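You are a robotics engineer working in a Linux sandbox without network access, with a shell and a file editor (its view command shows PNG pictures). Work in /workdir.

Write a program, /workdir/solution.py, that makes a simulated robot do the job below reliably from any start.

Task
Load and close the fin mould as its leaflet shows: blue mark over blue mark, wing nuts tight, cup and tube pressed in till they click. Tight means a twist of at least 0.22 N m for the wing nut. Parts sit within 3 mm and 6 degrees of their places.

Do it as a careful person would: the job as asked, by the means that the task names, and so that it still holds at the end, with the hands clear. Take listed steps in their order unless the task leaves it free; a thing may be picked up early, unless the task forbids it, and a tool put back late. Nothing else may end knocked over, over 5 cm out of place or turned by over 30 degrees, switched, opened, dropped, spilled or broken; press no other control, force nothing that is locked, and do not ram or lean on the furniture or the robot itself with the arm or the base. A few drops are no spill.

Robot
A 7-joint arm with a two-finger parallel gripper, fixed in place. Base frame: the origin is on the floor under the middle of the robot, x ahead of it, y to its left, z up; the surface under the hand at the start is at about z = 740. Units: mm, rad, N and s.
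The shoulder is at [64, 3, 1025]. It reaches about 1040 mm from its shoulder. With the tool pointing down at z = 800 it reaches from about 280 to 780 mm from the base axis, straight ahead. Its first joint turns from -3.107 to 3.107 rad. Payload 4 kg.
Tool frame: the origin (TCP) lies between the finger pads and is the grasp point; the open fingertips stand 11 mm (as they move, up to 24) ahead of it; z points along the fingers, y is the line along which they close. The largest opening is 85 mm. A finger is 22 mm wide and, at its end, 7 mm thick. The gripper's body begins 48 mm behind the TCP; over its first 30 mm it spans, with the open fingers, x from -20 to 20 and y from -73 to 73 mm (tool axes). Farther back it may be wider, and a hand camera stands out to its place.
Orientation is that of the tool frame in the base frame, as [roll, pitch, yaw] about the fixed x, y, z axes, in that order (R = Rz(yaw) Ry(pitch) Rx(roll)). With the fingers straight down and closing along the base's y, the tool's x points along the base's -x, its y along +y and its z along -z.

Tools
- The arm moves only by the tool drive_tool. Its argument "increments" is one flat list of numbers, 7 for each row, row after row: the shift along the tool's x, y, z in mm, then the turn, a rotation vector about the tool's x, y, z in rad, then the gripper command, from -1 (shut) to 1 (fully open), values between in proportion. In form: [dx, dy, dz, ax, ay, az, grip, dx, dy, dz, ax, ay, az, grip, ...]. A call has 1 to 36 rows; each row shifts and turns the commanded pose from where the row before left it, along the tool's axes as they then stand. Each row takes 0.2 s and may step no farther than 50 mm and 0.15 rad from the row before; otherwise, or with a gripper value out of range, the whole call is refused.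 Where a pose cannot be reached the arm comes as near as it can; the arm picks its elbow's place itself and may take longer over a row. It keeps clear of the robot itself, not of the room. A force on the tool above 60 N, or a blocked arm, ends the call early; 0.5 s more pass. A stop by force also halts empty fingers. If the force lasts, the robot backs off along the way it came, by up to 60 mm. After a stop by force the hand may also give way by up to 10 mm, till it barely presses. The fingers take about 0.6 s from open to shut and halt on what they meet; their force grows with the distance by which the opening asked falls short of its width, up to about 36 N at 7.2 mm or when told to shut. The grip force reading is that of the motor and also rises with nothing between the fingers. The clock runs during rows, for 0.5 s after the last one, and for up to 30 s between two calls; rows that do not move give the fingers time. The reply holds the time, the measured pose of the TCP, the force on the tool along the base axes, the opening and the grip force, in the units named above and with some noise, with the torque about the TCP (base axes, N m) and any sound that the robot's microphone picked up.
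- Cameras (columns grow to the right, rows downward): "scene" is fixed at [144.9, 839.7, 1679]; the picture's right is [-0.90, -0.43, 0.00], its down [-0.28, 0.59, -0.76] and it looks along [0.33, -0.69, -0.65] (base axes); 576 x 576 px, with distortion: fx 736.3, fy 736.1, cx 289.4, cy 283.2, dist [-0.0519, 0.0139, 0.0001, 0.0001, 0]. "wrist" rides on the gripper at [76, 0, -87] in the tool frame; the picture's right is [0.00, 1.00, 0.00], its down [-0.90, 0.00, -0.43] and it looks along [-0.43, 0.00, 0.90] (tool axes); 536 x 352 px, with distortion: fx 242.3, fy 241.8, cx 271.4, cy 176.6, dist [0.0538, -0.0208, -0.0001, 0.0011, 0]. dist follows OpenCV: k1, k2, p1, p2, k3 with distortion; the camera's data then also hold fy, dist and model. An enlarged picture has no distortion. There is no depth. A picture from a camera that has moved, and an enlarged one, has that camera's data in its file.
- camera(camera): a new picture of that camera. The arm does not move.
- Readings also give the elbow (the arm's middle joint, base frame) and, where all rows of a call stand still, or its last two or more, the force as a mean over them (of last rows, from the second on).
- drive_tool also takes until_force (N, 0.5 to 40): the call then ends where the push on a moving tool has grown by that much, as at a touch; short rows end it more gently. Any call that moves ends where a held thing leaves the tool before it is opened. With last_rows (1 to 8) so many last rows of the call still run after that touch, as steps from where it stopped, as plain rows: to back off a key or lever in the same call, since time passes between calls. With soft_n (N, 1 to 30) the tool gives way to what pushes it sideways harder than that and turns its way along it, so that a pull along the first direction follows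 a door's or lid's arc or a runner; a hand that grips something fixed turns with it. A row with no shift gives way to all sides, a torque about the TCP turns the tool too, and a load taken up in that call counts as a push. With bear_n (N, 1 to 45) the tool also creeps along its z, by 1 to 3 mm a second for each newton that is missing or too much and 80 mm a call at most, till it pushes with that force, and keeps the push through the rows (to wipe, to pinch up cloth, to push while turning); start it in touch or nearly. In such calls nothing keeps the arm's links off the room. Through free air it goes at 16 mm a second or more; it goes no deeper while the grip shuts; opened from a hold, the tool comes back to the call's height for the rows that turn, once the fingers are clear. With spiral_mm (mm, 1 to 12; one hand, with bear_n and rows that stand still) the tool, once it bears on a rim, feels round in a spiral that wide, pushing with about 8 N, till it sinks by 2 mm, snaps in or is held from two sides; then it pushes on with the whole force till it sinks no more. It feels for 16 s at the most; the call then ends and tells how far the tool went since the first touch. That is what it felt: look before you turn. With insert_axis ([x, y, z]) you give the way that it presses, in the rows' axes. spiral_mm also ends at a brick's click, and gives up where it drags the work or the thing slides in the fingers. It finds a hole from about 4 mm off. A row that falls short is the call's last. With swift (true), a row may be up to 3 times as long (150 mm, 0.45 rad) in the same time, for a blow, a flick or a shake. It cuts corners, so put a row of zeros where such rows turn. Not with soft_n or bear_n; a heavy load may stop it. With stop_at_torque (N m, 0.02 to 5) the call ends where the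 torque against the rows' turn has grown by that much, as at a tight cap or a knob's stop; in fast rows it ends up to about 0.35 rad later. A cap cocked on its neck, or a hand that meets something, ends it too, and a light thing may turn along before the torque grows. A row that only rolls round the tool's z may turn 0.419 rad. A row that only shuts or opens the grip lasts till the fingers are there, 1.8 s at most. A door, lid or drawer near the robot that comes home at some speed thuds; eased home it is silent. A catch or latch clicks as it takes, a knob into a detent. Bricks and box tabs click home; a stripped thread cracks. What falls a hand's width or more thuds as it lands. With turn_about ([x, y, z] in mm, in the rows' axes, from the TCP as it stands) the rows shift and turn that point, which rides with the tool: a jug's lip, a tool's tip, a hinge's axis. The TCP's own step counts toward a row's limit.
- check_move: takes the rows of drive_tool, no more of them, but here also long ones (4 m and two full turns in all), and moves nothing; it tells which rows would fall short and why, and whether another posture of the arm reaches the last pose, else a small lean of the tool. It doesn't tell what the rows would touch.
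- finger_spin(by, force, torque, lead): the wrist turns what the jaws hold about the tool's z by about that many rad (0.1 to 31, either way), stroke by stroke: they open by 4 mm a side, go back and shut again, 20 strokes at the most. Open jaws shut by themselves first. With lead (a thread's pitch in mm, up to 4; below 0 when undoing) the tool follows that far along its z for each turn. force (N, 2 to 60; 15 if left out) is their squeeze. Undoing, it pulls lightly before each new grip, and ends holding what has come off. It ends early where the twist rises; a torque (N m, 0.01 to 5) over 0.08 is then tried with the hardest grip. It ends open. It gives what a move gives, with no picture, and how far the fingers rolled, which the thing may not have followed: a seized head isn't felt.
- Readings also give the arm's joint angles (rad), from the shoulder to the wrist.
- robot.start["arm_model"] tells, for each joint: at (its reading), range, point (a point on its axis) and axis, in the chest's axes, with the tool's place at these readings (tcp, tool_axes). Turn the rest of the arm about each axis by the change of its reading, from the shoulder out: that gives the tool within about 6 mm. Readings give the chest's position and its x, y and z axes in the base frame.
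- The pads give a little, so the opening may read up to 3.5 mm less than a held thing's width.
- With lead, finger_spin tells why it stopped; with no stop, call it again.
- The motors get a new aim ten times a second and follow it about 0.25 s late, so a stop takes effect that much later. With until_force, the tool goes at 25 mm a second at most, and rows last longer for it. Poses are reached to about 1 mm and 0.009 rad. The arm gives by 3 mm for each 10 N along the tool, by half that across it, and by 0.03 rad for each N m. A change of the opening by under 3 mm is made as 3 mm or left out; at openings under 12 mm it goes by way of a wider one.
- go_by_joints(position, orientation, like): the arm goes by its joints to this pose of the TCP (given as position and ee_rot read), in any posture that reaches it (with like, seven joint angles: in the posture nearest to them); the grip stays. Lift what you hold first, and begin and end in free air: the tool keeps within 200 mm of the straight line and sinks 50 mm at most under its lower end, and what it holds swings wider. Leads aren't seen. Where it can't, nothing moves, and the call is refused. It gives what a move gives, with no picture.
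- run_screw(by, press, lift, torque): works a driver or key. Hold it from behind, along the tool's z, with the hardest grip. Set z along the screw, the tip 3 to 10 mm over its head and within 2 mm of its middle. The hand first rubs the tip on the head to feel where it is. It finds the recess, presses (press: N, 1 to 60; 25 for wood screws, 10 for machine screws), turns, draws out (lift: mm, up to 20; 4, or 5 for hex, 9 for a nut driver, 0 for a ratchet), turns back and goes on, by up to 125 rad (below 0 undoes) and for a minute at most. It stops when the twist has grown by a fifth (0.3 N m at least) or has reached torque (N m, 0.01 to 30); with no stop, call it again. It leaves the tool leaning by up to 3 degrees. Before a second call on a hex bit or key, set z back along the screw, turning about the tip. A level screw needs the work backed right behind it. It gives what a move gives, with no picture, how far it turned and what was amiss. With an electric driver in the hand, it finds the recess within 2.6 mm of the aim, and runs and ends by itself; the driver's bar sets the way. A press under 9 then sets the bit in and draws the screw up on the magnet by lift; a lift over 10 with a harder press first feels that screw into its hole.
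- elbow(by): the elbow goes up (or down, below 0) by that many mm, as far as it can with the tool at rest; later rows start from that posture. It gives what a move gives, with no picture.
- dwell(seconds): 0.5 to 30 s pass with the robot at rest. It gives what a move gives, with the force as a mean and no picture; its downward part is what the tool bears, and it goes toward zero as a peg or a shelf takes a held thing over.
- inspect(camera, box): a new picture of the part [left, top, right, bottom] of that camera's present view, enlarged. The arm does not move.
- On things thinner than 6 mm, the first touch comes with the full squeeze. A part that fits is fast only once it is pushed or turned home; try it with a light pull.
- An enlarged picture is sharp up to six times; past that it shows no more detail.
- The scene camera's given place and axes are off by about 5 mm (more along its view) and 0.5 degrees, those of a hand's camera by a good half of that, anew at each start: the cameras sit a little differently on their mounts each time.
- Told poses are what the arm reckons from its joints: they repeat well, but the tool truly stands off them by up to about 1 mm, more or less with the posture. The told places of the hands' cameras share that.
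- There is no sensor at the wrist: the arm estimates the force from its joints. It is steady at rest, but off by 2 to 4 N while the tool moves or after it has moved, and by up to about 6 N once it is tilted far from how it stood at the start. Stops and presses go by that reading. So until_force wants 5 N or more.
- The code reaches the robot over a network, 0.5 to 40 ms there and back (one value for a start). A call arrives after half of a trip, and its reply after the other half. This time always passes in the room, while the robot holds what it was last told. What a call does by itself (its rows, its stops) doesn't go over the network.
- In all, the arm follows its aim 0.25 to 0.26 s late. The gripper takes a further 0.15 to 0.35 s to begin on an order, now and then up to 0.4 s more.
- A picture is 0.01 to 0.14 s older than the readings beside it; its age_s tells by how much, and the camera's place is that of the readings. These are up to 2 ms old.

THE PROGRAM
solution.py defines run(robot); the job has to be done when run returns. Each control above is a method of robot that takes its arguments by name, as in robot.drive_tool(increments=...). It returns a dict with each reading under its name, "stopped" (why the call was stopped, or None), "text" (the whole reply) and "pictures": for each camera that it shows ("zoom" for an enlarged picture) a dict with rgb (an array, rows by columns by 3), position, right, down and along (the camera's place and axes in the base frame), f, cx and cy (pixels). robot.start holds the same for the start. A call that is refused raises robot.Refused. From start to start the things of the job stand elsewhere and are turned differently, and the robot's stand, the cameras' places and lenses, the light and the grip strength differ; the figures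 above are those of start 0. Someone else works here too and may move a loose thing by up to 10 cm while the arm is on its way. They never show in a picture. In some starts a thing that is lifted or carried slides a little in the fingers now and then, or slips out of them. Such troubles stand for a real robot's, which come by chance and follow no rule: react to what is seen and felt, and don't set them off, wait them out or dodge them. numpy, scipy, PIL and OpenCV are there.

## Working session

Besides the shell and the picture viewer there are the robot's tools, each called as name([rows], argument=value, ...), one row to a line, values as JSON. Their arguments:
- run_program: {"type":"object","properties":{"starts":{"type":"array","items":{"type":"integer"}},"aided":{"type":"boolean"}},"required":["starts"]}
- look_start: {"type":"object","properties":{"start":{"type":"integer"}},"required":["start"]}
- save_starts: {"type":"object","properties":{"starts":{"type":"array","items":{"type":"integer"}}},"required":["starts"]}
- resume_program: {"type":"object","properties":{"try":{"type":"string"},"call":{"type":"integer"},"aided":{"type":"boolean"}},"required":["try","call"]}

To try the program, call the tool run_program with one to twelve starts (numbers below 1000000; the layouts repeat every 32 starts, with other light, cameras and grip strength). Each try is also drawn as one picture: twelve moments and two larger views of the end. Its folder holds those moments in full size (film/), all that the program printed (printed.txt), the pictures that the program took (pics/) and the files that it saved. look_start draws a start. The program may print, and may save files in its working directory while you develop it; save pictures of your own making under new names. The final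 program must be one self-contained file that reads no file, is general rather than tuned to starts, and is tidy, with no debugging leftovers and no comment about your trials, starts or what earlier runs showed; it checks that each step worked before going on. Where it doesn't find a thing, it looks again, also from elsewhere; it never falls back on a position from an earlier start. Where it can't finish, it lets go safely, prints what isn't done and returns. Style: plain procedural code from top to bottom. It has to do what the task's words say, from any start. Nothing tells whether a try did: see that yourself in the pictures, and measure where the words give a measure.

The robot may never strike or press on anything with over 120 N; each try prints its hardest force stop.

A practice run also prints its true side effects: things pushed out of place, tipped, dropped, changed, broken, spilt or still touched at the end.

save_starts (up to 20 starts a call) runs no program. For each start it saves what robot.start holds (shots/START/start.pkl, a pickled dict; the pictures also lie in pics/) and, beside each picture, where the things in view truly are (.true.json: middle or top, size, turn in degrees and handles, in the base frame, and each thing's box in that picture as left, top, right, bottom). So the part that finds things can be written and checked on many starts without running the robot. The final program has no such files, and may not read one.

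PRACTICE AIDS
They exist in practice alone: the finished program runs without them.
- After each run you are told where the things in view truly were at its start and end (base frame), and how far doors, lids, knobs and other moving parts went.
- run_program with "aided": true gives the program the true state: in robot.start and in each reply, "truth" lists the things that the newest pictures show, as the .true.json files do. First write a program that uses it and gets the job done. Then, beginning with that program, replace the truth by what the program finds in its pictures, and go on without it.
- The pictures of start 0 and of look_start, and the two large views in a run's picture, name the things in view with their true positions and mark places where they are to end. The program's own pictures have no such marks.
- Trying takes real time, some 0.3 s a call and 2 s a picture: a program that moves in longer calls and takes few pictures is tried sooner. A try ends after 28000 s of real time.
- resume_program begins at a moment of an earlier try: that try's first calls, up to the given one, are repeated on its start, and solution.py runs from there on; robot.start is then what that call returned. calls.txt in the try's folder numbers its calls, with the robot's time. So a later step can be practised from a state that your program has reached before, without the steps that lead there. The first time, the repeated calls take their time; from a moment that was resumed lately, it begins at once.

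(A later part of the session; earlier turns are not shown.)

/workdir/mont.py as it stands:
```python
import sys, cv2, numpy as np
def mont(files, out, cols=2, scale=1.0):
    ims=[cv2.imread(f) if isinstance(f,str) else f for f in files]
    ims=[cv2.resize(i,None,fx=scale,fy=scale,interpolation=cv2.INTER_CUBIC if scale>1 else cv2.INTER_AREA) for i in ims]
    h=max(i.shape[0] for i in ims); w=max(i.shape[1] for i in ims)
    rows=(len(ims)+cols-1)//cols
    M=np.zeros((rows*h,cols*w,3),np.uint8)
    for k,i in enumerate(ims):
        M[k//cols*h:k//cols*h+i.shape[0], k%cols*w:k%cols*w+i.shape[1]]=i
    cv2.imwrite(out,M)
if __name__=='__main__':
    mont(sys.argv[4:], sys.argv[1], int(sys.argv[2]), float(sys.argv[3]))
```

```bash
cd /workdir && cut -c1-250 runs/013_start3/printed.txt; ls runs/013_start3 | head -20
```

```text
  36.7     fit_mould(..,..,..) -> True [490.5,71.7,740.0 h-91 t0.0] q0.81 n215 #1
  36.7     fit_mould(..) -> True [490.5,71.7,740.0 h-91 t0.0] q0.81 n215 #2
  36.7   calibrate(..) -> None [-2.17 -1.45  0.45] [-0.04 -0.2   0.  ] 0.9941
  36.7 survey() -> None top[426.0,397.3,740.0 h145 t0.0] core[348.6,-81.5,740.0 h-89 t0.0] cup[510.0,-191.5,756.4 h6 t89.3] tube[617.7,-207.8,750.0 h-42 t0.0] nut[467.2,-97.5,740.0 h-9 t0.0] nut[352.3,-1.4,740.0 h28 t0.0] bush[435.7,-183.5,739.6 h30 
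  36.7 plan(dowel[426.3,-137.3,740.0 h23 t0.0],..) -> way(c0.23 w10 o24 pick[426.3,-137.3,781.6 h-97 t0.0] place[528.3,160.9,799.6 h-46 t0.0]) 
  47.5   recheck(dowel[426.3,-137.3,740.0 h-97 t0.0],..,6) -> None q0.67 n65 #3
  52.4   lower(37.35,7,5) -> False [425.6,-137.2,781.4 h-97 t0.2] F[-3.4, -0.6, -0.9] Tz0.06 w24.0 q[ 0.7  0.7 -0.6]
  57.1   measure_load(..) -> None [-0.41  1.11 41.99] z[-0.01  0.   -1.  ] x[ 1.   -0.   -0.01] w9.9 q0.54 n47 #4
  57.1 take(dowel[426.3,-137.3,740.0 h23 t0.0],way(c0.23 w10 o24 pick[426.3,-137.3,781.6 h-97 t0.0] place[528.3,160.9,799.6 h-46 t0.0]),..) -> None [426.6,-137.2,782.0 h-97 t0.3] F[-0.7, -1.0, -1.2] Tz-0.04 w9.9 q[ 0.7  0.7 -0.6]
  62.1 measure_load(..,8) -> None [-0.9   1.26 40.82] z[ 0. -0. -1.] x[ 1. -0.  0.] w9.9 q0.52 n47 #5
  62.1 fit_mould(..) -> True [490.2,71.5,740.0 h-91 t0.0] q0.77 n175 #6
  68.1   lower(19.28,6) -> True [529.2,160.7,800.2 h-46 t0.2] F[0.1, 0.5, 1.1] Tz0.14 w9.9 q[ 0.6  0.9 -0.7]
  68.1 sink(dowel,False) -> True left 1.4
  71.9   fit_mould(..) -> True [490.2,71.8,740.0 h-91 t0.0] q0.72 n251 #7
  71.9 find_in_seat(dowel) -> [527.8,161.2,758.6 h-91 t0.2] dz 0.6 q0.72 n44 #8
  71.9 The dowel is in place.
  71.9 plan(dowel[617.8,-44.3,740.0 h-72 t0.0],..) -> way(c0.10 w10 o24 pick[617.8,-44.3,781.6 h-27 t0.0] place[524.6,-18.8,799.6 h-31 t0.0]) 
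  77.0   recheck(dowel[617.8,-44.3,740.0 h-27 t0.0],..,6) -> None q0.72 n65 #9
  80.9   lower(36.55,7,5) -> False [616.9,-44.4,781.5 h-27 t0.1] F[-1.3, 0.6, -2.0] Tz0.06 w23.7 q[ 0.5  0.9 -0.1]
  85.6   measure_load(..) -> None [-0.49  0.76 41.39] z[ 0.   -0.01 -1.  ] x[1. 0. 0.] w9.6 q0.55 n40 #10
  85.6 take(dowel[617.8,-44.3,740.0 h-72 t0.0],way(c0.10 w10 o24 pick[617.8,-44.3,781.6 h-27 t0.0] place[524.6,-18.8,799.6 h-31 t0.0]),..) -> None [617.3,-44.5,781.4 h-27 t0.4] F[-2.3, -0.2, -3.2] Tz0.03 w9.6 q[ 0.5  0.9 -0. ]
  88.6 measure_load(..,8) -> None [-0.32  0.66 41.72] z[-0.  0. -1.] x[ 1.  0. -0.] w9.6 q0.58 n39 #11
  88.6 fit_mould(..) -> True [490.5,72.0,740.0 h-91 t0.0] q0.76 n139 #12
  91.9   lower(19.98,6) -> True [525.1,-18.6,799.3 h-31 t0.2] F[-1.0, -0.3, 0.7] Tz-0.08 w9.6 q[ 0.5  0.8 -0.1]
  91.9 sink(dowel,False) -> True left -0.4
  96.3   fit_mould(..) -> True [491.1,71.8,740.0 h-92 t0.0] q0.78 n186 #13
  96.3 find_in_seat(dowel) -> [524.6,-19.2,758.3 h-92 t0.3] dz 0.3 q0.72 n43 #14
  96.3 The dowel is in place.
  96.3 plan(bush[435.7,-183.5,739.6 h30 t0.0],..) -> way(c1.48 w14 o28 pick[435.7,-183.5,773.7 h-15 t0.0] place[504.3,118.4,799.6 h13 t0.0]) 
  99.7   recheck(bush[435.7,-183.5,739.6 h-15 t0.0],..,6) -> None q0.83 n85 #15
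 102.2   lower(24.97,7,5) -> False [436.0,-183.0,772.8 h-16 t0.2] F[-1.9, -0.9, -1.0] Tz-0.04 w28.0 q[0.4 0.6 0.6]
 107.1   measure_load(..) -> None [ 0.01  0.19 34.09] z[ 0.  0. -1.] x[1.   0.01 0.  ] w13.1 q0.76 n56 #16
 107.1 take(bush[435.7,-183.5,739.6 h30 t0.0],way(c1.48 w14 o28 pick[435.7,-183.5,773.7 h-15 t0.0] place[504.3,118.4,799.6 h13 t0.0]),..) -> None [435.4,-182.9,773.7 h-15 t0.1] F[-2.3, 1.4, -1.4] Tz-0.08 w13.1 q[0.4 0.6 0.6]
 112.1 measure_load(..,8) -> None [ 0.49  0.09 33.83] z[-0.02 -0.   -1.  ] x[ 1.    0.01 -0.02] w13.1 q0.80 n59 #17
 112.1 fit_mould(..) -> True [490.3,71.8,740.0 h-91 t0.0] q0.72 n178 #18
 113.2 measure_load(..,8) -> None [ 0.64 -0.15 33.49] z[-0.02 -0.01 -1.  ] x[ 1.    0.01 -0.02] w13.1 q0.80 n56 #19
 113.2 fit_mould(..) -> True [490.2,71.8,740.0 h-91 t0.0] q0.69 n200 #20
 118.9   lower(18.01,6) -> False [503.3,118.3,799.0 h13 t1.2] F[-1.6, 0.0, 3.5] Tz-0.03 w13.1 q[0.3 0.7 0.2]
 118.9 sink(bush,False) -> True left 0.0
 122.7   fit_mould(..) -> True [490.2,72.0,740.0 h-91 t0.0] q0.80 n235 #21
 122.7 find_in_seat(bush) -> [503.1,118.8,765.7 h-90 t0.2] dz 0.2 q0.73 n61 #22
 122.7 The bush is in place.
 122.7 plan(bush[627.7,136.3,739.6 h-35 t0.0],..) -> way(c1.41 w14 o28 pick[627.7,136.3,773.7 h40 t0.0] place[477.1,119.2,799.6 h29 t0.0]) 
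 126.5   recheck(bush[627.7,136.3,739.6 h40 t0.0],..,6) -> None q0.81 n85 #23
 131.8   lower(25.57,7,5) -> False [625.8,136.6,773.2 h39 t0.4] F[-1.9, -0.5, -1.1] Tz0.07 w28.0 q[0.2 0.9 0.6]
 136.5   measure_load(..) -> None [-0.04 -0.31 33.8 ] z[ 0.01 -0.   -1.  ] x[1.   0.01 0.01] w14.1 q0.84 n64 #24
 136.5 take(bush[627.7,136.3,739.6 h-35 t0.0],way(c1.41 w14 o28 pick[627.7,136.3,773.7 h40 t0.0] place[477.1,119.2,799.6 h29 t0.0]),..) -> None [626.2,135.9,773.4 h39 t0.4] F[-2.7, -0.8, -1.3] Tz-0.02 w14.1 q[0.2 0.9 0.6]
 140.1 measure_load(..,8) -> None [ 0.39 -0.33 33.58] z[-0.02 -0.   -1.  ] x[ 1.    0.01 -0.02] w14.1 q0.82 n64 #25
 140.1 fit_mould(..) -> True [490.6,71.8,740.0 h-91 t0.0] q0.76 n168 #26
 142.0 measure_load(..,8) -> None [ 0.45 -0.37 33.09] z[-0.02 -0.   -1.  ] x[ 1.    0.01 -0.02] w14.1 q0.83 n64 #27
 142.0 fit_mould(..) -> True [490.7,71.5,740.0 h-91 t0.0] q0.75 n166 #28
 147.8   lower(17.51,6) -> True [477.8,117.9,798.6 h29 t0.9] F[-2.9, 2.0, -1.2] Tz-0.04 w14.1 q[0.2 0.7 0.4]
 147.8 sink(bush,False) -> True left 0.0
 152.1   fit_mould(..) -> True [490.1,71.5,740.0 h-91 t0.0] q0.79 n202 #29
 152.1 find_in_seat(bush) -> [477.1,118.7,766.1 h-91 t0.3] dz 0.6 q0.67 n62 #30
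 152.1 The bush is in place.
 152.1 plan(core[348.6,-81.5,740.0 h-89 t0.0],..) -> way(c1.61 w56 o70 pick[349.0,-103.8,771.4 h91 t7.5] place[489.6,96.3,796.9 h89 t7.5]) 
 155.0   recheck(core[348.6,-81.5,740.0 h-89 t0.0],..,6) -> None q0.86 n106 #31
 157.4   lower(22.97,7,5) -> False [350.1,-103.2,771.3 h91 t7.6] F[-1.5, 0.8, -0.4] Tz0.02 w70.4 q[-0.2  0.4  2. ]
 162.8   measure_load(..) -> None [18.76 -1.42 34.39] z[ 0.12 -0.   -0.99] x[-0.99  0.02 -0.12] w56.0 q0.80 n83 #32
 162.8 take(core[348.6,-81.5,740.0 h-89 t0.0],way(c1.61 w56 o70 pick[349.0,-103.8,771.4 h91 t7.5] place[489.6,96.3,796.9 h89 t7.5]),..) -> None [349.4,-104.1,771.8 h91 t7.1] F[-0.6, 1.3, 0.0] Tz-0.09 w56.0 q[-0.2  0.4  2. ]
 167.4 measure_load(..,8) -> None [18.86 -1.83 33.86] z[ 0.12 -0.01 -0.99] x[-0.99  0.03 -0.12] w56.0 q0.80 n81 #33
 167.4 fit_mould(..) -> True [490.2,71.7,740.0 h-91 t0.0] q0.80 n176 #34
 173.1   lower(20.24,6) -> False [491.3,95.8,797.3 h87 t7.0] F[-1.9, 0.6, 3.1] Tz-0.01 w56.0 q[-0.1  0.6  1.4]
 173.1 sink(core,False) -> True left 0.5
 176.7   fit_mould(..) -> True [490.3,71.6,740.0 h-91 t0.0] q0.78 n312 #35
 176.7 find_in_seat(core) -> [490.9,118.6,765.3 h-92 t0.2] dz -0.2 q0.87 n116 #36
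 176.7 The core is in place.
 176.7 plan(top[426.0,397.3,740.0 h145 t0.0],..) -> way(c0.23 w18 o32 pick[424.4,398.5,788.5 h-35 t0.0] place[490.3,69.6,822.5 h89 t0.0]) 
 181.3   recheck(top[426.0,397.3,740.0 h145 t0.0],..,6) -> None q0.85 n192 #37
 184.6   lower(41.46,7,5) -> False [424.8,398.5,789.1 h-35 t0.1] F[0.6, 0.7, -0.1] Tz0.13 w32.0 q[ 0.4  0.9 -1.1]
 188.4   measure_load(..) -> None [ 1.61  0.32 48.89] z[ 0.  0. -1.] x[-1. -0. -0.] w17.9 q0.85 n151 #38
 188.4 take(top[426.0,397.3,740.0 h145 t0.0],way(c0.23 w18 o32 pick[424.4,398.5,788.5 h-35 t0.0] place[490.3,69.6,822.5 h89 t0.0]),..) -> None [424.7,398.5,788.9 h-35 t0.0] F[0.0, -0.8, -1.0] Tz-0.06 w17.9 q[ 0.4  0.9 -1.1]
 193.5 fit_mould(..) -> True [491.0,72.3,740.0 h-91 t0.0] q0.73 n107 #39
 195.5 measure_load(..,8) -> None [ 2.47 -1.32 48.68] z[ 0.01  0.01 -1.  ] x[-1.    0.   -0.01] w17.9 q0.79 n157 #40
 201.8   lower(29.82,6) -> False [491.8,69.3,822.7 h89 t0.2] F[-1.5, -1.6, -2.5] Tz0.05 w17.9 q[-0.   0.7  1.4]
 201.8 sink(top,False) -> True left 0.0
 205.9 find_in_seat(top) -> [490.9,72.2,774.9 h-91 t0.5] dz 0.9 q0.79 n304 #41
 205.9 The top is in place.
 205.9 plan(nut[467.2,-97.5,740.0 h-9 t0.0],..,True,2.00) -> way(c1.55 w15 o29 pick[467.2,-97.5,769.1 h-9 t0.0] place[484.2,166.4,821.1 h134 t0.0]) 
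 210.3   recheck(nut[467.2,-97.5,740.0 h-9 t0.0],..,6) -> None q0.67 n151 #42
 213.2   lower(34.69,7,5) -> False [467.4,-97.3,768.8 h-9 t0.1] F[-0.6, 1.8, -0.5] Tz-0.16 w29.6 q[0.3 0.6 0.4]
 214.3   measure_load(..) -> None [-0.18  0.15 28.7 ] z[-0.  0. -1.] x[ 1.    0.01 -0.  ] w15.2 q0.58 n109 #43
 214.3 take(nut[467.2,-97.5,740.0 h-9 t0.0],way(c1.55 w15 o29 pick[467.2,-97.5,769.1 h-9 t0.0] place[484.2,166.4,821.1 h134 t0.0]),..) -> None [467.4,-97.3,768.7 h-9 t0.2] F[-0.5, 1.7, -0.5] Tz-0.16 w15.2 q[0.3 0.6 0.4]
 220.3 measure_load(..,8) -> None [-0.29 -0.37 30.14] z[ 0.03 -0.   -1.  ] x[1.   0.01 0.03] w15.2 q0.56 n112 #44
 220.3 fit_mould(..) -> True [490.5,71.0,740.0 h-91 t0.0] q0.61 n80 #45
 222.2 measure_load(..,8) -> None [-0.39 -0.35 30.  ] z[ 0.05 -0.   -1.  ] x[1.   0.02 0.05] w15.2 q0.52 n112 #46
 222.2 fit_mould(..) -> True [490.5,71.2,740.0 h-91 t0.0] q0.62 n84 #47
 227.8   lower(8,6,2) -> True [485.3,164.8,828.0 h135 t2.5] F[0.3, -0.6, 0.6] Tz-0.09 w15.2 q[-0.3  0.8  1.8]
 238.7 start_thread(nut) -> True [484.2,167.0,827.1 h-107 t2.2] F[-2.4, 2.4, 0.3] Tz0.02 w15.2 q[ 0.9  1.  -1.6]
 243.6   fit_mould(..) -> True [490.0,71.5,740.0 h-90 t0.0] q0.76 n132 #48
 243.6 find_in_seat(nut) -> [482.7,165.6,799.8 h74 t0.1] dz 7.8 q0.73 n145 #49
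 370.3 tighten(nut,[482.7,165.6,799.8 h74 t0.1]) -> False [482.5,165.8,855.1 h146 t0.1] F[-1.1, 1.0, -0.3] Tz-0.07 w56.0 q[-1.3  1.3  1.3]
 372.8   fit_mould(..) -> True [489.9,71.1,740.0 h-91 t0.0] q0.77 n166 #50
 372.8 find_in_seat(nut) -> [482.7,165.1,791.8 h-34 t0.1] dz -0.2 q0.65 n145 #51
 389.6   !! stopped in row 6: the torque grew by the amount asked; the commanded pose is now the measured one [482.8,165.1,821.5 h80 t0.3] F[-2.0, 1.4, -1.2] Tz-0.19 w15.7 q[-1.1  1.1  0.2]
 394.0   twist_felt() -> 0.66 [483.3,165.6,821.4 h72 t0.5] F[0.1, 0.3, -1.2] Tz0.66 w16.0 q[-1.1  1.1  0.1]
 397.1 tighten(nut,[482.7,165.1,791.8 h-34 t0.1]) -> True [482.5,165.2,851.7 h71 t0.2] F[-0.8, 0.9, -2.3] Tz-0.09 w56.3 q[-1.2  1.1  0.1]
 399.2   fit_mould(..) -> True [489.5,71.3,740.0 h-90 t0.0] q0.63 n147 #52
 399.2 find_in_seat(nut) -> [482.1,165.5,792.7 h-79 t0.2] dz 0.7 q0.69 n145 #53
 399.2 The nut is in place.
 399.2 plan(nut[352.3,-1.4,740.0 h28 t0.0],..,True,2.00) -> None 
 399.2 plan(nut[352.3,-1.4,740.0 h28 t0.0],..) -> way(c1.22 w15 o29 pick[350.3,-2.4,769.6 h28 t7.5] place[428.9,-138.0,769.6 h-60 t7.5]) 
 403.0   recheck(nut[352.3,-1.4,740.0 h28 t0.0],..,6) -> None q0.66 n152 #54
 405.9   lower(34.41,7,5) -> False [350.4,-3.1,768.9 h27 t7.7] F[-1.5, -0.2, -0.8] Tz0.01 w28.8 q[-0.9  0.8 -0.6]
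 408.8   measure_load(..) -> None [ 6.28 -0.27 28.54] z[-0.13  0.   -0.99] x[ 0.99  0.01 -0.13] w15.2 q0.67 n119 #55
 408.8 take(nut[352.3,-1.4,740.0 h28 t0.0],way(c1.22 w15 o29 pick[350.3,-2.4,769.6 h28 t7.5] place[428.9,-138.0,769.6 h-60 t7.5]),..) -> None [350.2,-2.3,769.1 h27 t7.5] F[-0.6, 0.3, -0.9] Tz0.03 w15.2 q[-0.9  0.8 -0.6]
 413.4   measure_load(..,8) -> None [ 6.15  0.49 28.58] z[-0.11  0.01 -0.99] x[ 0.99  0.   -0.11] w15.2 q0.48 n119 #56
 418.7   lower(12,6) -> True [429.0,-136.9,769.1 h-60 t6.3] F[-0.3, 0.2, -0.3] Tz0.15 w15.2 q[-0.6  0.7 -1.2]
 421.1 put_down([430.0,-140.0,740.0 h-60 t0.0]) -> None 
 421.1 plan(nut[429.8,-139.9,740.0 h-60 t0.2],..,True,2.00) -> way(c1.61 w15 o29 pick[429.8,-139.8,769.1 h-60 t0.2] place[480.7,-22.6,821.1 h105 t0.0]) 
 422.6   recheck(nut[429.8,-139.9,740.0 h-60 t0.2],..,6) -> None q0.65 n150 #57
 425.6   lower(35.26,7,5) -> False [430.3,-139.8,768.8 h-59 t0.3] F[-0.8, -0.3, -0.8] Tz0.07 w29.1 q[-0.5  0.6 -1.3]
 430.6   measure_load(..) -> None [ 0.09  0.76 29.28] z[-0.  0. -1.] x[ 1. -0. -0.] w15.2 q0.58 n117 #58
 430.6 take(nut[429.8,-139.9,740.0 h-60 t0.2],way(c1.61 w15 o29 pick[429.8,-139.8,769.1 h-60 t0.2] place[480.7,-22.6,821.1 h105 t0.0]),..) -> None [430.4,-139.8,769.3 h-59 t0.3] F[-1.2, 0.1, -0.4] Tz-0.1 w15.2 q[-0.5  0.6 -1.3]
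 437.0 measure_load(..,8) -> None [-0.   -0.5  30.37] z[ 0.  0. -1.] x[1. 0. 0.] w15.2 q0.51 n117 #59
 437.0 fit_mould(..) -> True [489.8,72.0,740.0 h-91 t0.0] q0.67 n96 #60
 438.1 measure_load(..,8) -> None [-0.48 -0.9  30.36] z[ 0.03  0.   -1.  ] x[ 1.   -0.    0.03] w15.2 q0.53 n115 #61
 438.1 fit_mould(..) -> True [489.7,72.1,740.0 h-91 t0.0] q0.65 n100 #62
 439.3 measure_load(..,8) -> None [-0.63 -0.77 30.56] z[ 0.04  0.   -1.  ] x[1.   0.   0.04] w15.2 q0.54 n117 #63
 439.3 fit_mould(..) -> True [489.8,71.7,740.0 h-91 t0.0] q0.65 n97 #64
 444.6   lower(8,6,2) -> True [481.9,-23.5,828.6 h105 t2.1] F[-1.1, 2.0, -0.5] Tz0.07 w15.2 q[-1.3  1.1  1. ]
 455.5 start_thread(nut) -> True [479.5,-21.0,827.8 h-89 t2.0] F[1.3, 1.7, -1.6] Tz-0.07 w15.2 q[-0.4  0.7 -1.9]
 459.9   fit_mould(..) -> True [489.0,71.7,740.0 h-91 t0.0] q0.70 n147 #65
 459.9 find_in_seat(nut) -> [478.7,-22.1,798.8 h-88 t0.1] dz 6.8 q0.64 n151 #66
 592.6   !! stopped in row 5: the torque grew by the amount asked; the commanded pose is now the measured one [479.5,-21.8,823.8 h83 t0.2] F[-1.1, 1.6, -1.3] Tz-0.08 w15.7 q[-0.9  0.9  0.8]
 600.3   twist_felt() -> 0.13 [479.7,-21.8,823.8 h68 t0.3] F[-2.1, 0.8, -3.2] Tz0.13 w16.0 q[-0.8  0.9  0.6]
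 601.4   !! stopped in row 3: the torque grew by the amount asked; the commanded pose is now the measured one [480.1,-21.9,823.7 h46 t0.2] F[-1.3, 1.9, -0.5] Tz-0.31 w16.0 q[-0.7  0.8  0.3]
 605.9   twist_felt() -> 0.66 [479.4,-22.2,823.9 h39 t0.0] F[-2.0, -0.2, -0.2] Tz0.66 w16.0 q[-0.7  0.8  0.2]
 608.2 tighten(nut,[478.7,-22.1,798.8 h-88 t0.1]) -> True [480.0,-22.1,854.2 h37 t0.3] F[-0.7, -1.1, -2.3] Tz-0.11 w56.3 q[-0.7  0.9  0.2]
 609.7   fit_mould(..) -> True [489.0,71.1,740.0 h-91 t0.0] q0.70 n143 #67
 609.7 find_in_seat(nut) -> [478.9,-22.7,793.9 h68 t0.2] dz 1.9 q0.70 n146 #68
 609.7 The nut is in place.
 613.8 recheck(cup[510.0,-191.5,756.4 h6 t89.3],..,6) -> None q0.87 n107 #69
 613.8 plan(cup[510.3,-191.4,756.1 h18 t89.8],..) -> way(c2.49 w31.6 o45.6 pick[524.1,-226.5,768.1 h-64 t44.9] place[482.3,133.0,821.8 h-91 t45.0]) 
 617.5   recheck(cup[510.3,-191.4,756.1 h18 t89.8],..,1.50) -> None q0.77 n123 #70
 623.2   lower(39.47,7,5) -> False [524.9,-226.5,767.5 h-65 t45.1] F[0.6, -0.7, -0.1] Tz0.15 w45.1 q[-0.4  1.8 -0.6]
 628.0   measure_load(..) -> None [-18.51   0.44  35.32] z[ 0.71  0.01 -0.71] x[0.71 0.01 0.71] w31.7 q0.70 n116 #71
 628.0 take(cup[510.3,-191.4,756.1 h18 t89.8],way(c2.49 w31.6 o45.6 pick[524.1,-226.5,768.1 h-64 t44.9] place[482.3,133.0,821.8 h-91 t45.0]),..) -> None [523.6,-226.8,767.7 h-65 t45.1] F[0.2, -0.4, -1.4] Tz-0.07 w31.7 q[-0.4  1.8 -0.6]
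 638.7 measure_load(..,8) -> None [-18.42   0.69  35.27] z[ 0.71  0.02 -0.7 ] x[0.7  0.02 0.71] w31.7 q0.82 n116 #72
 638.7 fit_mould(..) -> True [488.1,71.1,740.0 h-91 t0.0] q0.69 n54 #73
 641.3 measure_load(..,8) -> None [-17.92   0.65  36.8 ] z[ 0.69  0.02 -0.72] x[0.72 0.01 0.69] w31.7 q0.83 n116 #74
 641.3 fit_mould(..) -> True [488.1,71.3,740.0 h-91 t0.0] q0.67 n54 #75
 643.9 measure_load(..,8) -> None [-17.93   0.93  34.82] z[ 0.71  0.02 -0.71] x[0.71 0.01 0.71] w31.7 q0.86 n116 #76
 643.9 fit_mould(..) -> True [488.2,71.2,740.0 h-91 t0.0] q0.62 n53 #77
 650.8   lower(11.62,6) -> True [483.2,133.3,823.4 h-90 t45.0] F[-1.2, -0.6, 0.9] Tz0.23 w31.7 q[ 0.1  1.3 -2.5]
 650.8 sink(cup,False) -> True left 2.1
 656.2   fit_mould(..) -> True [488.6,71.2,740.0 h-91 t0.0] q0.74 n146 #78
 656.2 find_in_seat(cup) -> [481.5,121.3,785.4 h-92 t0.1] dz 1.4 q0.86 n117 #79
 666.7     !! heard: snap [482.5,121.1,845.3 h-60 t0.2] F[-3.4, -0.8, 22.2] Tz-0.03 w34.4 q[-0.3  0.8 -1.6] CLICK
 666.7   lower(22.85,38,2) -> False [482.5,121.1,845.3 h-60 t0.2] F[-3.4, -0.8, 22.2] Tz-0.03 w34.4 q[-0.3  0.8 -1.6] CLICK
 667.7   !! stopped in row 2: the held thing left the tool; the commanded pose is now the measured one [483.7,122.3,848.3 h-60 t0.2] F[-0.5, -0.1, -0.3] Tz-0.06 w22.7 q[-0.3  0.8 -1.5] CLICK
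 667.7 At the cup: stopped in row 2: the held thing left the tool; the commanded pose is now the measured one
 696.4   fit_mould(..) -> True [488.4,71.2,740.0 h-91 t0.0] q0.00 n0 #80
 696.4 survey() -> None tube[617.6,-207.9,750.0 h-42 t0.0] block[620.4,-188.2,740.0 h-99 t0.0] cup[481.0,121.3,832.6 h-129 t1.0] leaflet [718.1,141.8,740.0 h11 t0.0]
 702.6   fit_mould(..) -> True [488.2,70.8,740.0 h-91 t0.0] q0.74 n172 #81
 702.6 find_in_seat(cup) -> [481.3,121.0,784.1 h-90 t0.2] dz 0.1 q0.88 n114 #82
 702.6 The cup is in place.
 702.6 plan(tube[617.6,-207.9,750.0 h-42 t0.0],..) -> way(c0.15 w13 o27 pick[617.6,-207.9,802.6 h18 t0.0] place[500.2,18.5,836.6 h89 t0.0]) 
 711.3   recheck(tube[617.6,-207.9,750.0 h18 t0.0],..,6) -> None q0.77 n69 #83
 715.2   lower(39.66,7,5) -> False [616.9,-207.7,802.0 h17 t0.2] F[-1.7, -0.3, -2.2] Tz-0.01 w26.9 q[0.2 1.  0.8] CLICK
 720.0   measure_load(..) -> None [-0.83 -0.05 51.79] z[ 0. -0. -1.] x[1. 0. 0.] w12.8 q0.57 n41 #84
 720.0 take(tube[617.6,-207.9,750.0 h-42 t0.0],way(c0.15 w13 o27 pick[617.6,-207.9,802.6 h18 t0.0] place[500.2,18.5,836.6 h89 t0.0]),..) -> None [617.8,-208.2,801.8 h17 t0.2] F[-1.7, 0.6, -1.6] Tz0.02 w12.8 q[0.2 1.  0.8] CLICK
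 724.2 measure_load(..,8) -> None [-0.58 -0.54 52.67] z[ 0. -0. -1.] x[1. 0. 0.] w12.8 q0.52 n44 #85
 724.2 fit_mould(..) -> True [488.5,71.4,740.0 h-91 t0.0] q0.72 n76 #86
 729.2   lower(11.73,6) -> True [500.9,18.9,842.7 h89 t0.1] F[-0.4, 1.6, -2.2] Tz-0.01 w12.8 q[-0.1  0.8  1.5]
 730.4   lower(6.73,11) -> False [501.2,18.8,837.1 h89 t0.1] F[-1.1, -1.0, 0.7] Tz0.15 w12.8 q[-0.   0.7  1.5]
 730.4 sink(tube,False) -> True left 0.4
 734.0   fit_mould(..) -> True [488.5,71.2,740.0 h-91 t0.0] q0.71 n124 #87
 734.0 find_in_seat(tube) -> [500.3,18.9,785.5 h-92 t0.2] dz 1.5 q0.80 n69 #88
 743.8     !! heard: snap [502.1,19.0,858.1 h75 t0.7] F[-5.4, -0.2, 26.3] Tz0.01 w0.0 q[-0.   0.8  1.3] CLICK
 743.8   lower(22.94,38,2) -> False [502.1,19.0,858.1 h75 t0.7] F[-5.4, -0.2, 26.3] Tz0.01 w0.0 q[-0.   0.8  1.3] CLICK
 745.1 press(tube,[500.3,18.9,785.5 h-92 t0.2],38) -> None [498.7,18.8,870.3 h75 t0.5] F[-0.1, -0.9, -1.0] Tz-0.01 w0.0 q[-0.   0.8  1.3] CLICK
 746.3   fit_mould(..) -> True [488.4,71.5,740.0 h-91 t0.0] q0.73 n139 #89
 746.3 find_in_seat(tube) -> [500.2,19.1,784.6 h-90 t0.1] dz 0.6 q0.77 n69 #90
 746.3 The tube is in place.
 747.4 The mould is loaded and closed.
calls.txt
film
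film.png
o001_mould.jpg
o002_mould.jpg
o003_recheck.jpg
o004_load.jpg
o005_load.jpg
o006_mould.jpg
o007_mould.jpg
o008_seat.jpg
o009_recheck.jpg
o010_load.jpg
o011_load.jpg
o012_mould.jpg
o013_mould.jpg
o014_seat.jpg
o015_recheck.jpg
o016_load.jpg
o017_load.jpg
```

View /workdir/runs/013_start3/film.png

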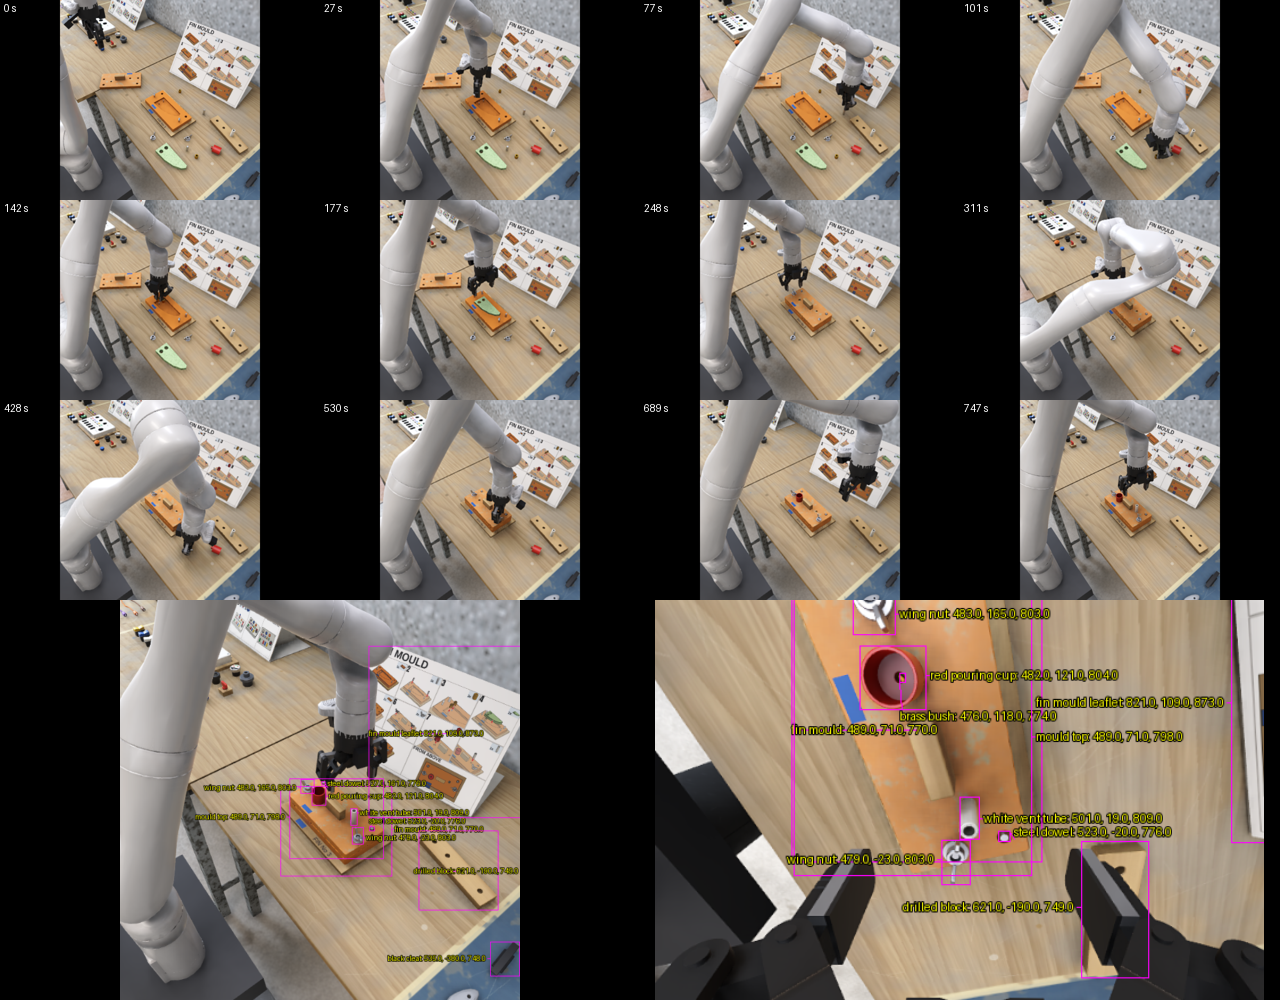

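```bash
cd /workdir && grep -v -E "fit_mould|measure_load|take\(" runs/013_start4/printed.txt | cut -c1-220 | head -90; cd runs/013_start4; python3 ../../mont.py ../../v/a.png 3 0.9 o073* o075* o077* o081* o082* o084*
```

```text
  45.9   calibrate(..) -> None [ 3.49 -0.27  3.47] [ 0.23  0.09 -0.07] 0.9931
  45.9 survey() -> None top[555.6,408.9,740.0 h-78 t0.0] core[408.3,-231.8,740.0 h-15 t0.0] cup[638.2,21.6,754.3 h-173 t89.8] tube[654.6,-146.7,750.0 h-3 t0.0] nut[578.9,-215.7,740.0 h22 t0.0] nut[631.9,93.4,740.0 h34 t0
  45.9 plan(dowel[520.5,-139.8,740.0 h-3 t0.0],..) -> way(c0.21 w10 o24 pick[520.5,-139.8,781.6 h-93 t0.0] place[453.8,0.5,799.6 h-34 t0.0]) 
  59.9   recheck(dowel[520.5,-139.8,740.0 h-93 t0.0],..,6) -> None q0.63 n65 #3
  63.9   lower(37.35,7,5) -> False [519.6,-139.7,780.5 h-93 t0.4] F[0.1, 0.2, 0.8] Tz-0.12 w24.3 q[ 0.7  0.9 -0.7]
  74.6   lower(19.83,6) -> True [453.5,0.3,799.6 h-34 t0.3] F[1.0, 1.1, 0.5] Tz-0.12 w9.9 q[ 0.5  0.6 -0.1]
  74.6 sink(dowel,False) -> True left 0.5
  78.4 find_in_seat(dowel) -> [454.0,0.3,758.6 h101 t0.2] dz 0.6 q0.71 n43 #8
  78.4 The dowel is in place.
  78.4 plan(dowel[619.3,238.6,740.0 h-62 t0.0],..) -> way(c0.14 w10 o24 pick[619.3,238.6,781.6 h28 t0.0] place[420.3,177.1,799.6 h26 t0.0]) 
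  83.3   recheck(dowel[619.3,238.6,740.0 h28 t0.0],..,6) -> None q0.65 n65 #9
  86.4   lower(37.45,7,5) -> False [619.8,238.0,781.0 h28 t0.2] F[0.4, 0.5, 1.4] Tz0.1 w24.3 q[0.2 1.  0.3]
 101.3   lower(19.88,6) -> False [420.4,175.9,799.7 h26 t0.5] F[0.2, 1.5, 4.1] Tz-0.06 w9.9 q[0.2 0.6 0.2]
 101.3 sink(dowel,False) -> True left 0.2
 105.6 find_in_seat(dowel) -> [420.3,177.0,758.9 h100 t0.2] dz 0.9 q0.72 n44 #14
 105.6 The dowel is in place.
 105.6 plan(bush[628.3,145.1,739.6 h-35 t0.0],..) -> way(c1.42 w14 o28 pick[628.3,145.1,773.7 h40 t0.0] place[469.9,47.0,799.6 h26 t0.0]) 
 109.5   recheck(bush[628.3,145.1,739.6 h40 t0.0],..,6) -> None q0.79 n85 #15
 113.0   lower(25.27,7,5) -> False [627.0,145.1,773.6 h40 t0.0] F[0.3, 0.8, -0.2] Tz-0.03 w27.5 q[0.2 0.9 0.6]
 123.7   lower(17.97,6) -> True [470.0,46.5,798.8 h26 t1.0] F[-0.1, 0.8, 0.9] Tz0.05 w13.6 q[0.3 0.6 0.6]
 123.7 sink(bush,False) -> True left -0.4
 127.7 find_in_seat(bush) -> [469.4,47.2,765.7 h101 t0.3] dz 0.2 q0.76 n61 #20
 127.7 The bush is in place.
 127.7 plan(bush[465.2,-64.7,739.6 h21 t0.0],..) -> way(c1.52 w14 o28 pick[465.2,-64.7,773.7 h66 t0.0] place[494.9,52.1,799.6 h41 t0.0]) 
 131.3   recheck(bush[465.2,-64.7,739.6 h66 t0.0],..,6) -> None q0.85 n85 #21
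 134.9   lower(25.37,7,5) -> False [465.3,-64.5,773.4 h65 t0.1] F[0.0, 0.5, 1.0] Tz-0.08 w28.5 q[0.1 0.5 1.4]
 151.2   lower(17.02,6) -> False [495.5,51.6,799.1 h40 t1.4] F[0.5, 0.7, 0.3] Tz0.06 w13.1 q[0.2 0.7 0.7]
 151.2 sink(bush,False) -> True left -0.1
 155.4 find_in_seat(bush) -> [494.8,52.0,765.4 h100 t0.2] dz -0.1 q0.77 n61 #28
 155.4 The bush is in place.
 155.4 plan(core[408.3,-231.8,740.0 h-15 t0.0],..) -> way(c0.40 w56 o70 pick[435.3,-239.2,769.5 h-15 t0.0] place[476.9,77.0,795.0 h101 t0.0]) 
 158.4   recheck(core[408.3,-231.8,740.0 h-15 t0.0],..,6) -> None q0.84 n122 #29
 162.0   lower(25.47,7,5) -> False [435.6,-238.8,770.1 h-15 t0.2] F[0.7, 0.3, 1.3] Tz-0.01 w70.4 q[0.4 0.6 0.7]
 180.8   lower(20.87,6) -> True [477.5,75.3,801.1 h101 t0.9] F[0.7, 2.0, 0.8] Tz-0.1 w55.7 q[-0.1  0.6  1.5]
 181.8   lower(7.54,11) -> False [477.1,75.0,794.8 h101 t0.6] F[0.4, 1.9, 4.2] Tz-0.12 w55.7 q[-0.1  0.6  1.5]
 181.8 sink(core,False) -> True left 0.4
 185.3 find_in_seat(core) -> [482.5,49.7,766.3 h101 t0.1] dz 0.8 q0.85 n92 #38
 185.3 The core is in place.
 185.3 plan(top[555.6,408.9,740.0 h-78 t0.0],..) -> way(c0.24 w18 o32 pick[556.0,407.0,788.5 h102 t0.0] place[472.1,97.6,822.5 h-79 t0.0]) 
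 188.1   recheck(top[555.6,408.9,740.0 h-78 t0.0],..,6) -> None q0.85 n200 #39
 194.0   lower(42.56,7,5) -> False [555.9,406.5,788.6 h102 t0.5] F[0.0, 0.7, 0.9] Tz-0.06 w32.3 q[-0.1  1.1  1.1]
 214.9   lower(29.97,6) -> False [472.3,95.1,823.1 h-79 t0.4] F[0.8, 0.7, -2.1] Tz-0.08 w17.9 q[ 0.7  0.8 -1.1]
 214.9 sink(top,False) -> True left 0.1
 218.8 find_in_seat(top) -> [471.6,94.9,774.5 h101 t0.5] dz 0.5 q0.80 n299 #44
 218.8 The top is in place.
 218.8 plan(nut[578.9,-215.7,740.0 h22 t0.0],..,True,2.00) -> way(c1.47 w15 o29 pick[578.9,-215.7,769.1 h22 t0.0] place[497.7,4.3,821.1 h116 t0.0]) 
 222.4   recheck(nut[578.9,-215.7,740.0 h22 t0.0],..,6) -> None q0.67 n154 #45
 226.3   lower(35.19,7,5) -> False [577.8,-216.0,768.4 h21 t0.4] F[0.5, 1.2, 0.3] Tz0.02 w28.5 q[0.2 0.8 0.9]
 242.7   lower(8,6,2) -> True [498.9,2.4,828.2 h115 t3.3] F[1.5, 1.1, 0.8] Tz0.0 w15.2 q[-0.2  0.8  1.9]
 253.9 start_thread(nut) -> True [496.8,5.4,827.2 h-133 t3.8] F[0.6, -2.5, -1.3] Tz0.01 w15.2 q[ 1.   1.  -1.7]
 258.3 find_in_seat(nut) -> [494.5,4.8,798.8 h-133 t0.1] dz 6.8 q0.72 n145 #52
 394.5   !! stopped in row 6: the torque grew by the amount asked; the commanded pose is now the measured one [495.4,4.5,823.3 h63 t0.4] F[2.9, 1.9, 0.1] Tz-0.24 w16.0 q[-0.8  0.9  0.5]
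 402.2   twist_felt() -> 0.85 [494.9,4.0,823.2 h49 t0.5] F[0.2, 1.1, 1.2] Tz0.85 w16.3 q[-0.7  0.8  0.3]
 405.1 tighten(nut,[494.5,4.8,798.8 h-133 t0.1]) -> True [495.4,4.3,854.0 h48 t0.5] F[1.7, 0.6, -0.1] Tz-0.15 w56.0 q[-0.8  0.9  0.3]
 406.9 find_in_seat(nut) -> [493.9,4.2,792.1 h-101 t0.2] dz 0.1 q0.65 n146 #54
 406.9 The nut is in place.
 406.9 plan(nut[631.9,93.4,740.0 h34 t0.0],..,True,2.00) -> way(c1.47 w15 o29 pick[631.9,93.4,769.1 h34 t0.0] place[462.3,189.6,821.1 h145 t0.0]) 
 409.4   recheck(nut[631.9,93.4,740.0 h34 t0.0],..,6) -> None q0.66 n153 #55
 415.0   lower(34.59,7,5) -> False [630.5,92.3,769.1 h33 t0.1] F[1.2, -0.2, 0.8] Tz-0.15 w29.1 q[-0.6  1.   0. ]
 422.0 At the nut: the nut has turned in the fingers
 430.6   lower(12,6) -> False [631.5,92.3,769.9 h32 t0.9] F[-1.1, -0.5, 5.6] Tz-0.08 w15.2 q[-0.6  1.  -0. ]
 433.8 put_down([631.0,92.5,740.0 h33 t0.0]) -> None 
 459.4 survey() -> None cup[637.6,21.5,756.4 h13 t90.0] tube[654.7,-146.7,750.0 h-3 t0.0] nut[632.0,93.5,740.0 h33 t0.0] block[654.7,-126.9,740.0 h-90 t0.0] leaflet [700.6,-182.6,740.0 h-15 t0.0]
 459.4 plan(nut[632.0,93.5,740.0 h33 t0.0],..,True,2.00) -> way(c1.52 w15 o29 pick[632.0,93.5,769.1 h33 t0.0] place[461.8,189.4,821.1 h145 t0.0]) 
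 470.9   recheck(nut[632.0,93.5,740.0 h33 t0.0],..,6) -> None q0.66 n153 #61
 474.6   lower(34.69,7,5) -> False [630.8,92.8,768.3 h32 t0.3] F[0.4, -0.1, -0.2] Tz0.01 w29.1 q[0.2 0.9 0.6]
 491.1   lower(8,6,2) -> True [464.1,188.0,828.6 h144 t2.7] F[1.5, 0.4, 0.4] Tz-0.04 w15.2 q[-0.3  0.8  1.9]
 502.0 start_thread(nut) -> True [462.8,190.4,827.5 h-103 t2.7] F[1.2, 0.1, -0.9] Tz0.06 w15.2 q[ 0.9  1.  -1.6]
 506.4 find_in_seat(nut) -> [461.6,189.1,799.3 h-103 t0.1] dz 7.3 q0.67 n145 #68
 613.5 tighten(nut,[461.6,189.1,799.3 h-103 t0.1]) -> False [462.1,188.3,856.0 h144 t0.1] F[1.8, 1.0, 0.3] Tz-0.08 w56.0 q[-1.1  1.1  1.3]
 615.5 find_in_seat(nut) -> [461.2,188.8,792.4 h146 t0.1] dz 0.4 q0.51 n145 #70
 663.5   !! stopped in row 10: the torque grew by the amount asked; the commanded pose is now the measured one [462.2,188.2,821.3 h98 t0.4] F[0.9, -0.2, 1.2] Tz-0.17 w16.0 q[-1.3  1.2  0.3]
 672.4   twist_felt() -> 0.62 [462.2,189.1,821.5 h82 t0.1] F[1.1, 0.3, 0.5] Tz0.62 w16.0 q[-1.2  1.2  0.1]
 675.0 tighten(nut,[461.2,188.8,792.4 h146 t0.1]) -> True [462.0,188.5,851.4 h81 t0.2] F[0.9, 0.5, -0.1] Tz-0.08 w55.7 q[-1.3  1.2  0.1]
 677.2 find_in_seat(nut) -> [460.3,189.3,791.3 h111 t0.1] dz -0.7 q0.66 n149 #72
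 677.2 The nut is in place.
 682.0   recheck FAILED q0.48 n139 #73
 682.0 At the cup: the cup is not where it was
 709.5 survey() -> None tube[654.4,-146.4,750.0 h-7 t0.0] block[654.7,-126.9,740.0 h-90 t0.0] cup[633.5,20.3,775.9 h-169 t89.9] leaflet [696.7,-181.6,740.0 h-15 t0.0]
 720.9   recheck FAILED q0.28 n122 #75
 720.9 At the cup: the cup is not where it was
 740.3 survey() -> None cup[638.1,21.1,755.1 h-169 t89.9] tube[654.6,-146.8,750.0 h-8 t0.0] block[654.7,-127.1,740.0 h-90 t0.0] leaflet [700.6,-182.6,740.0 h-15 t0.0]
 749.7   recheck FAILED q0.14 n120 #77
 749.7 At the cup: the cup is not where it was
 769.8 survey() -> None tube[654.4,-146.7,750.0 h-7 t0.0] block[654.5,-126.8,740.0 h-90 t0.0] cup[632.7,20.2,777.2 h16 t89.9] leaflet [696.7,-181.6,740.0 h-15 t0.0]
 779.8   recheck FAILED q0.19 n120 #79
 779.8 At the cup: the cup is not where it was
 799.5 survey() -> None tube[654.6,-146.7,750.0 h-12 t0.0] block[654.8,-127.2,740.0 h-90 t0.0] cup[635.6,20.5,766.1 h-172 t89.8] leaflet [700.6,-182.6,740.0 h-15 t0.0]
 809.1 recheck(cup[635.6,20.5,766.1 h-172 t89.8],..,6) -> None q0.38 n120 #81
 809.1 plan(cup[634.6,19.9,766.5 h-178 t89.4],..) -> way(c3.72 w31.6 o45.6 pick[642.1,-13.6,774.4 h98 t45.7] place[489.4,40.0,818.3 h-65 t45.0]) 
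```

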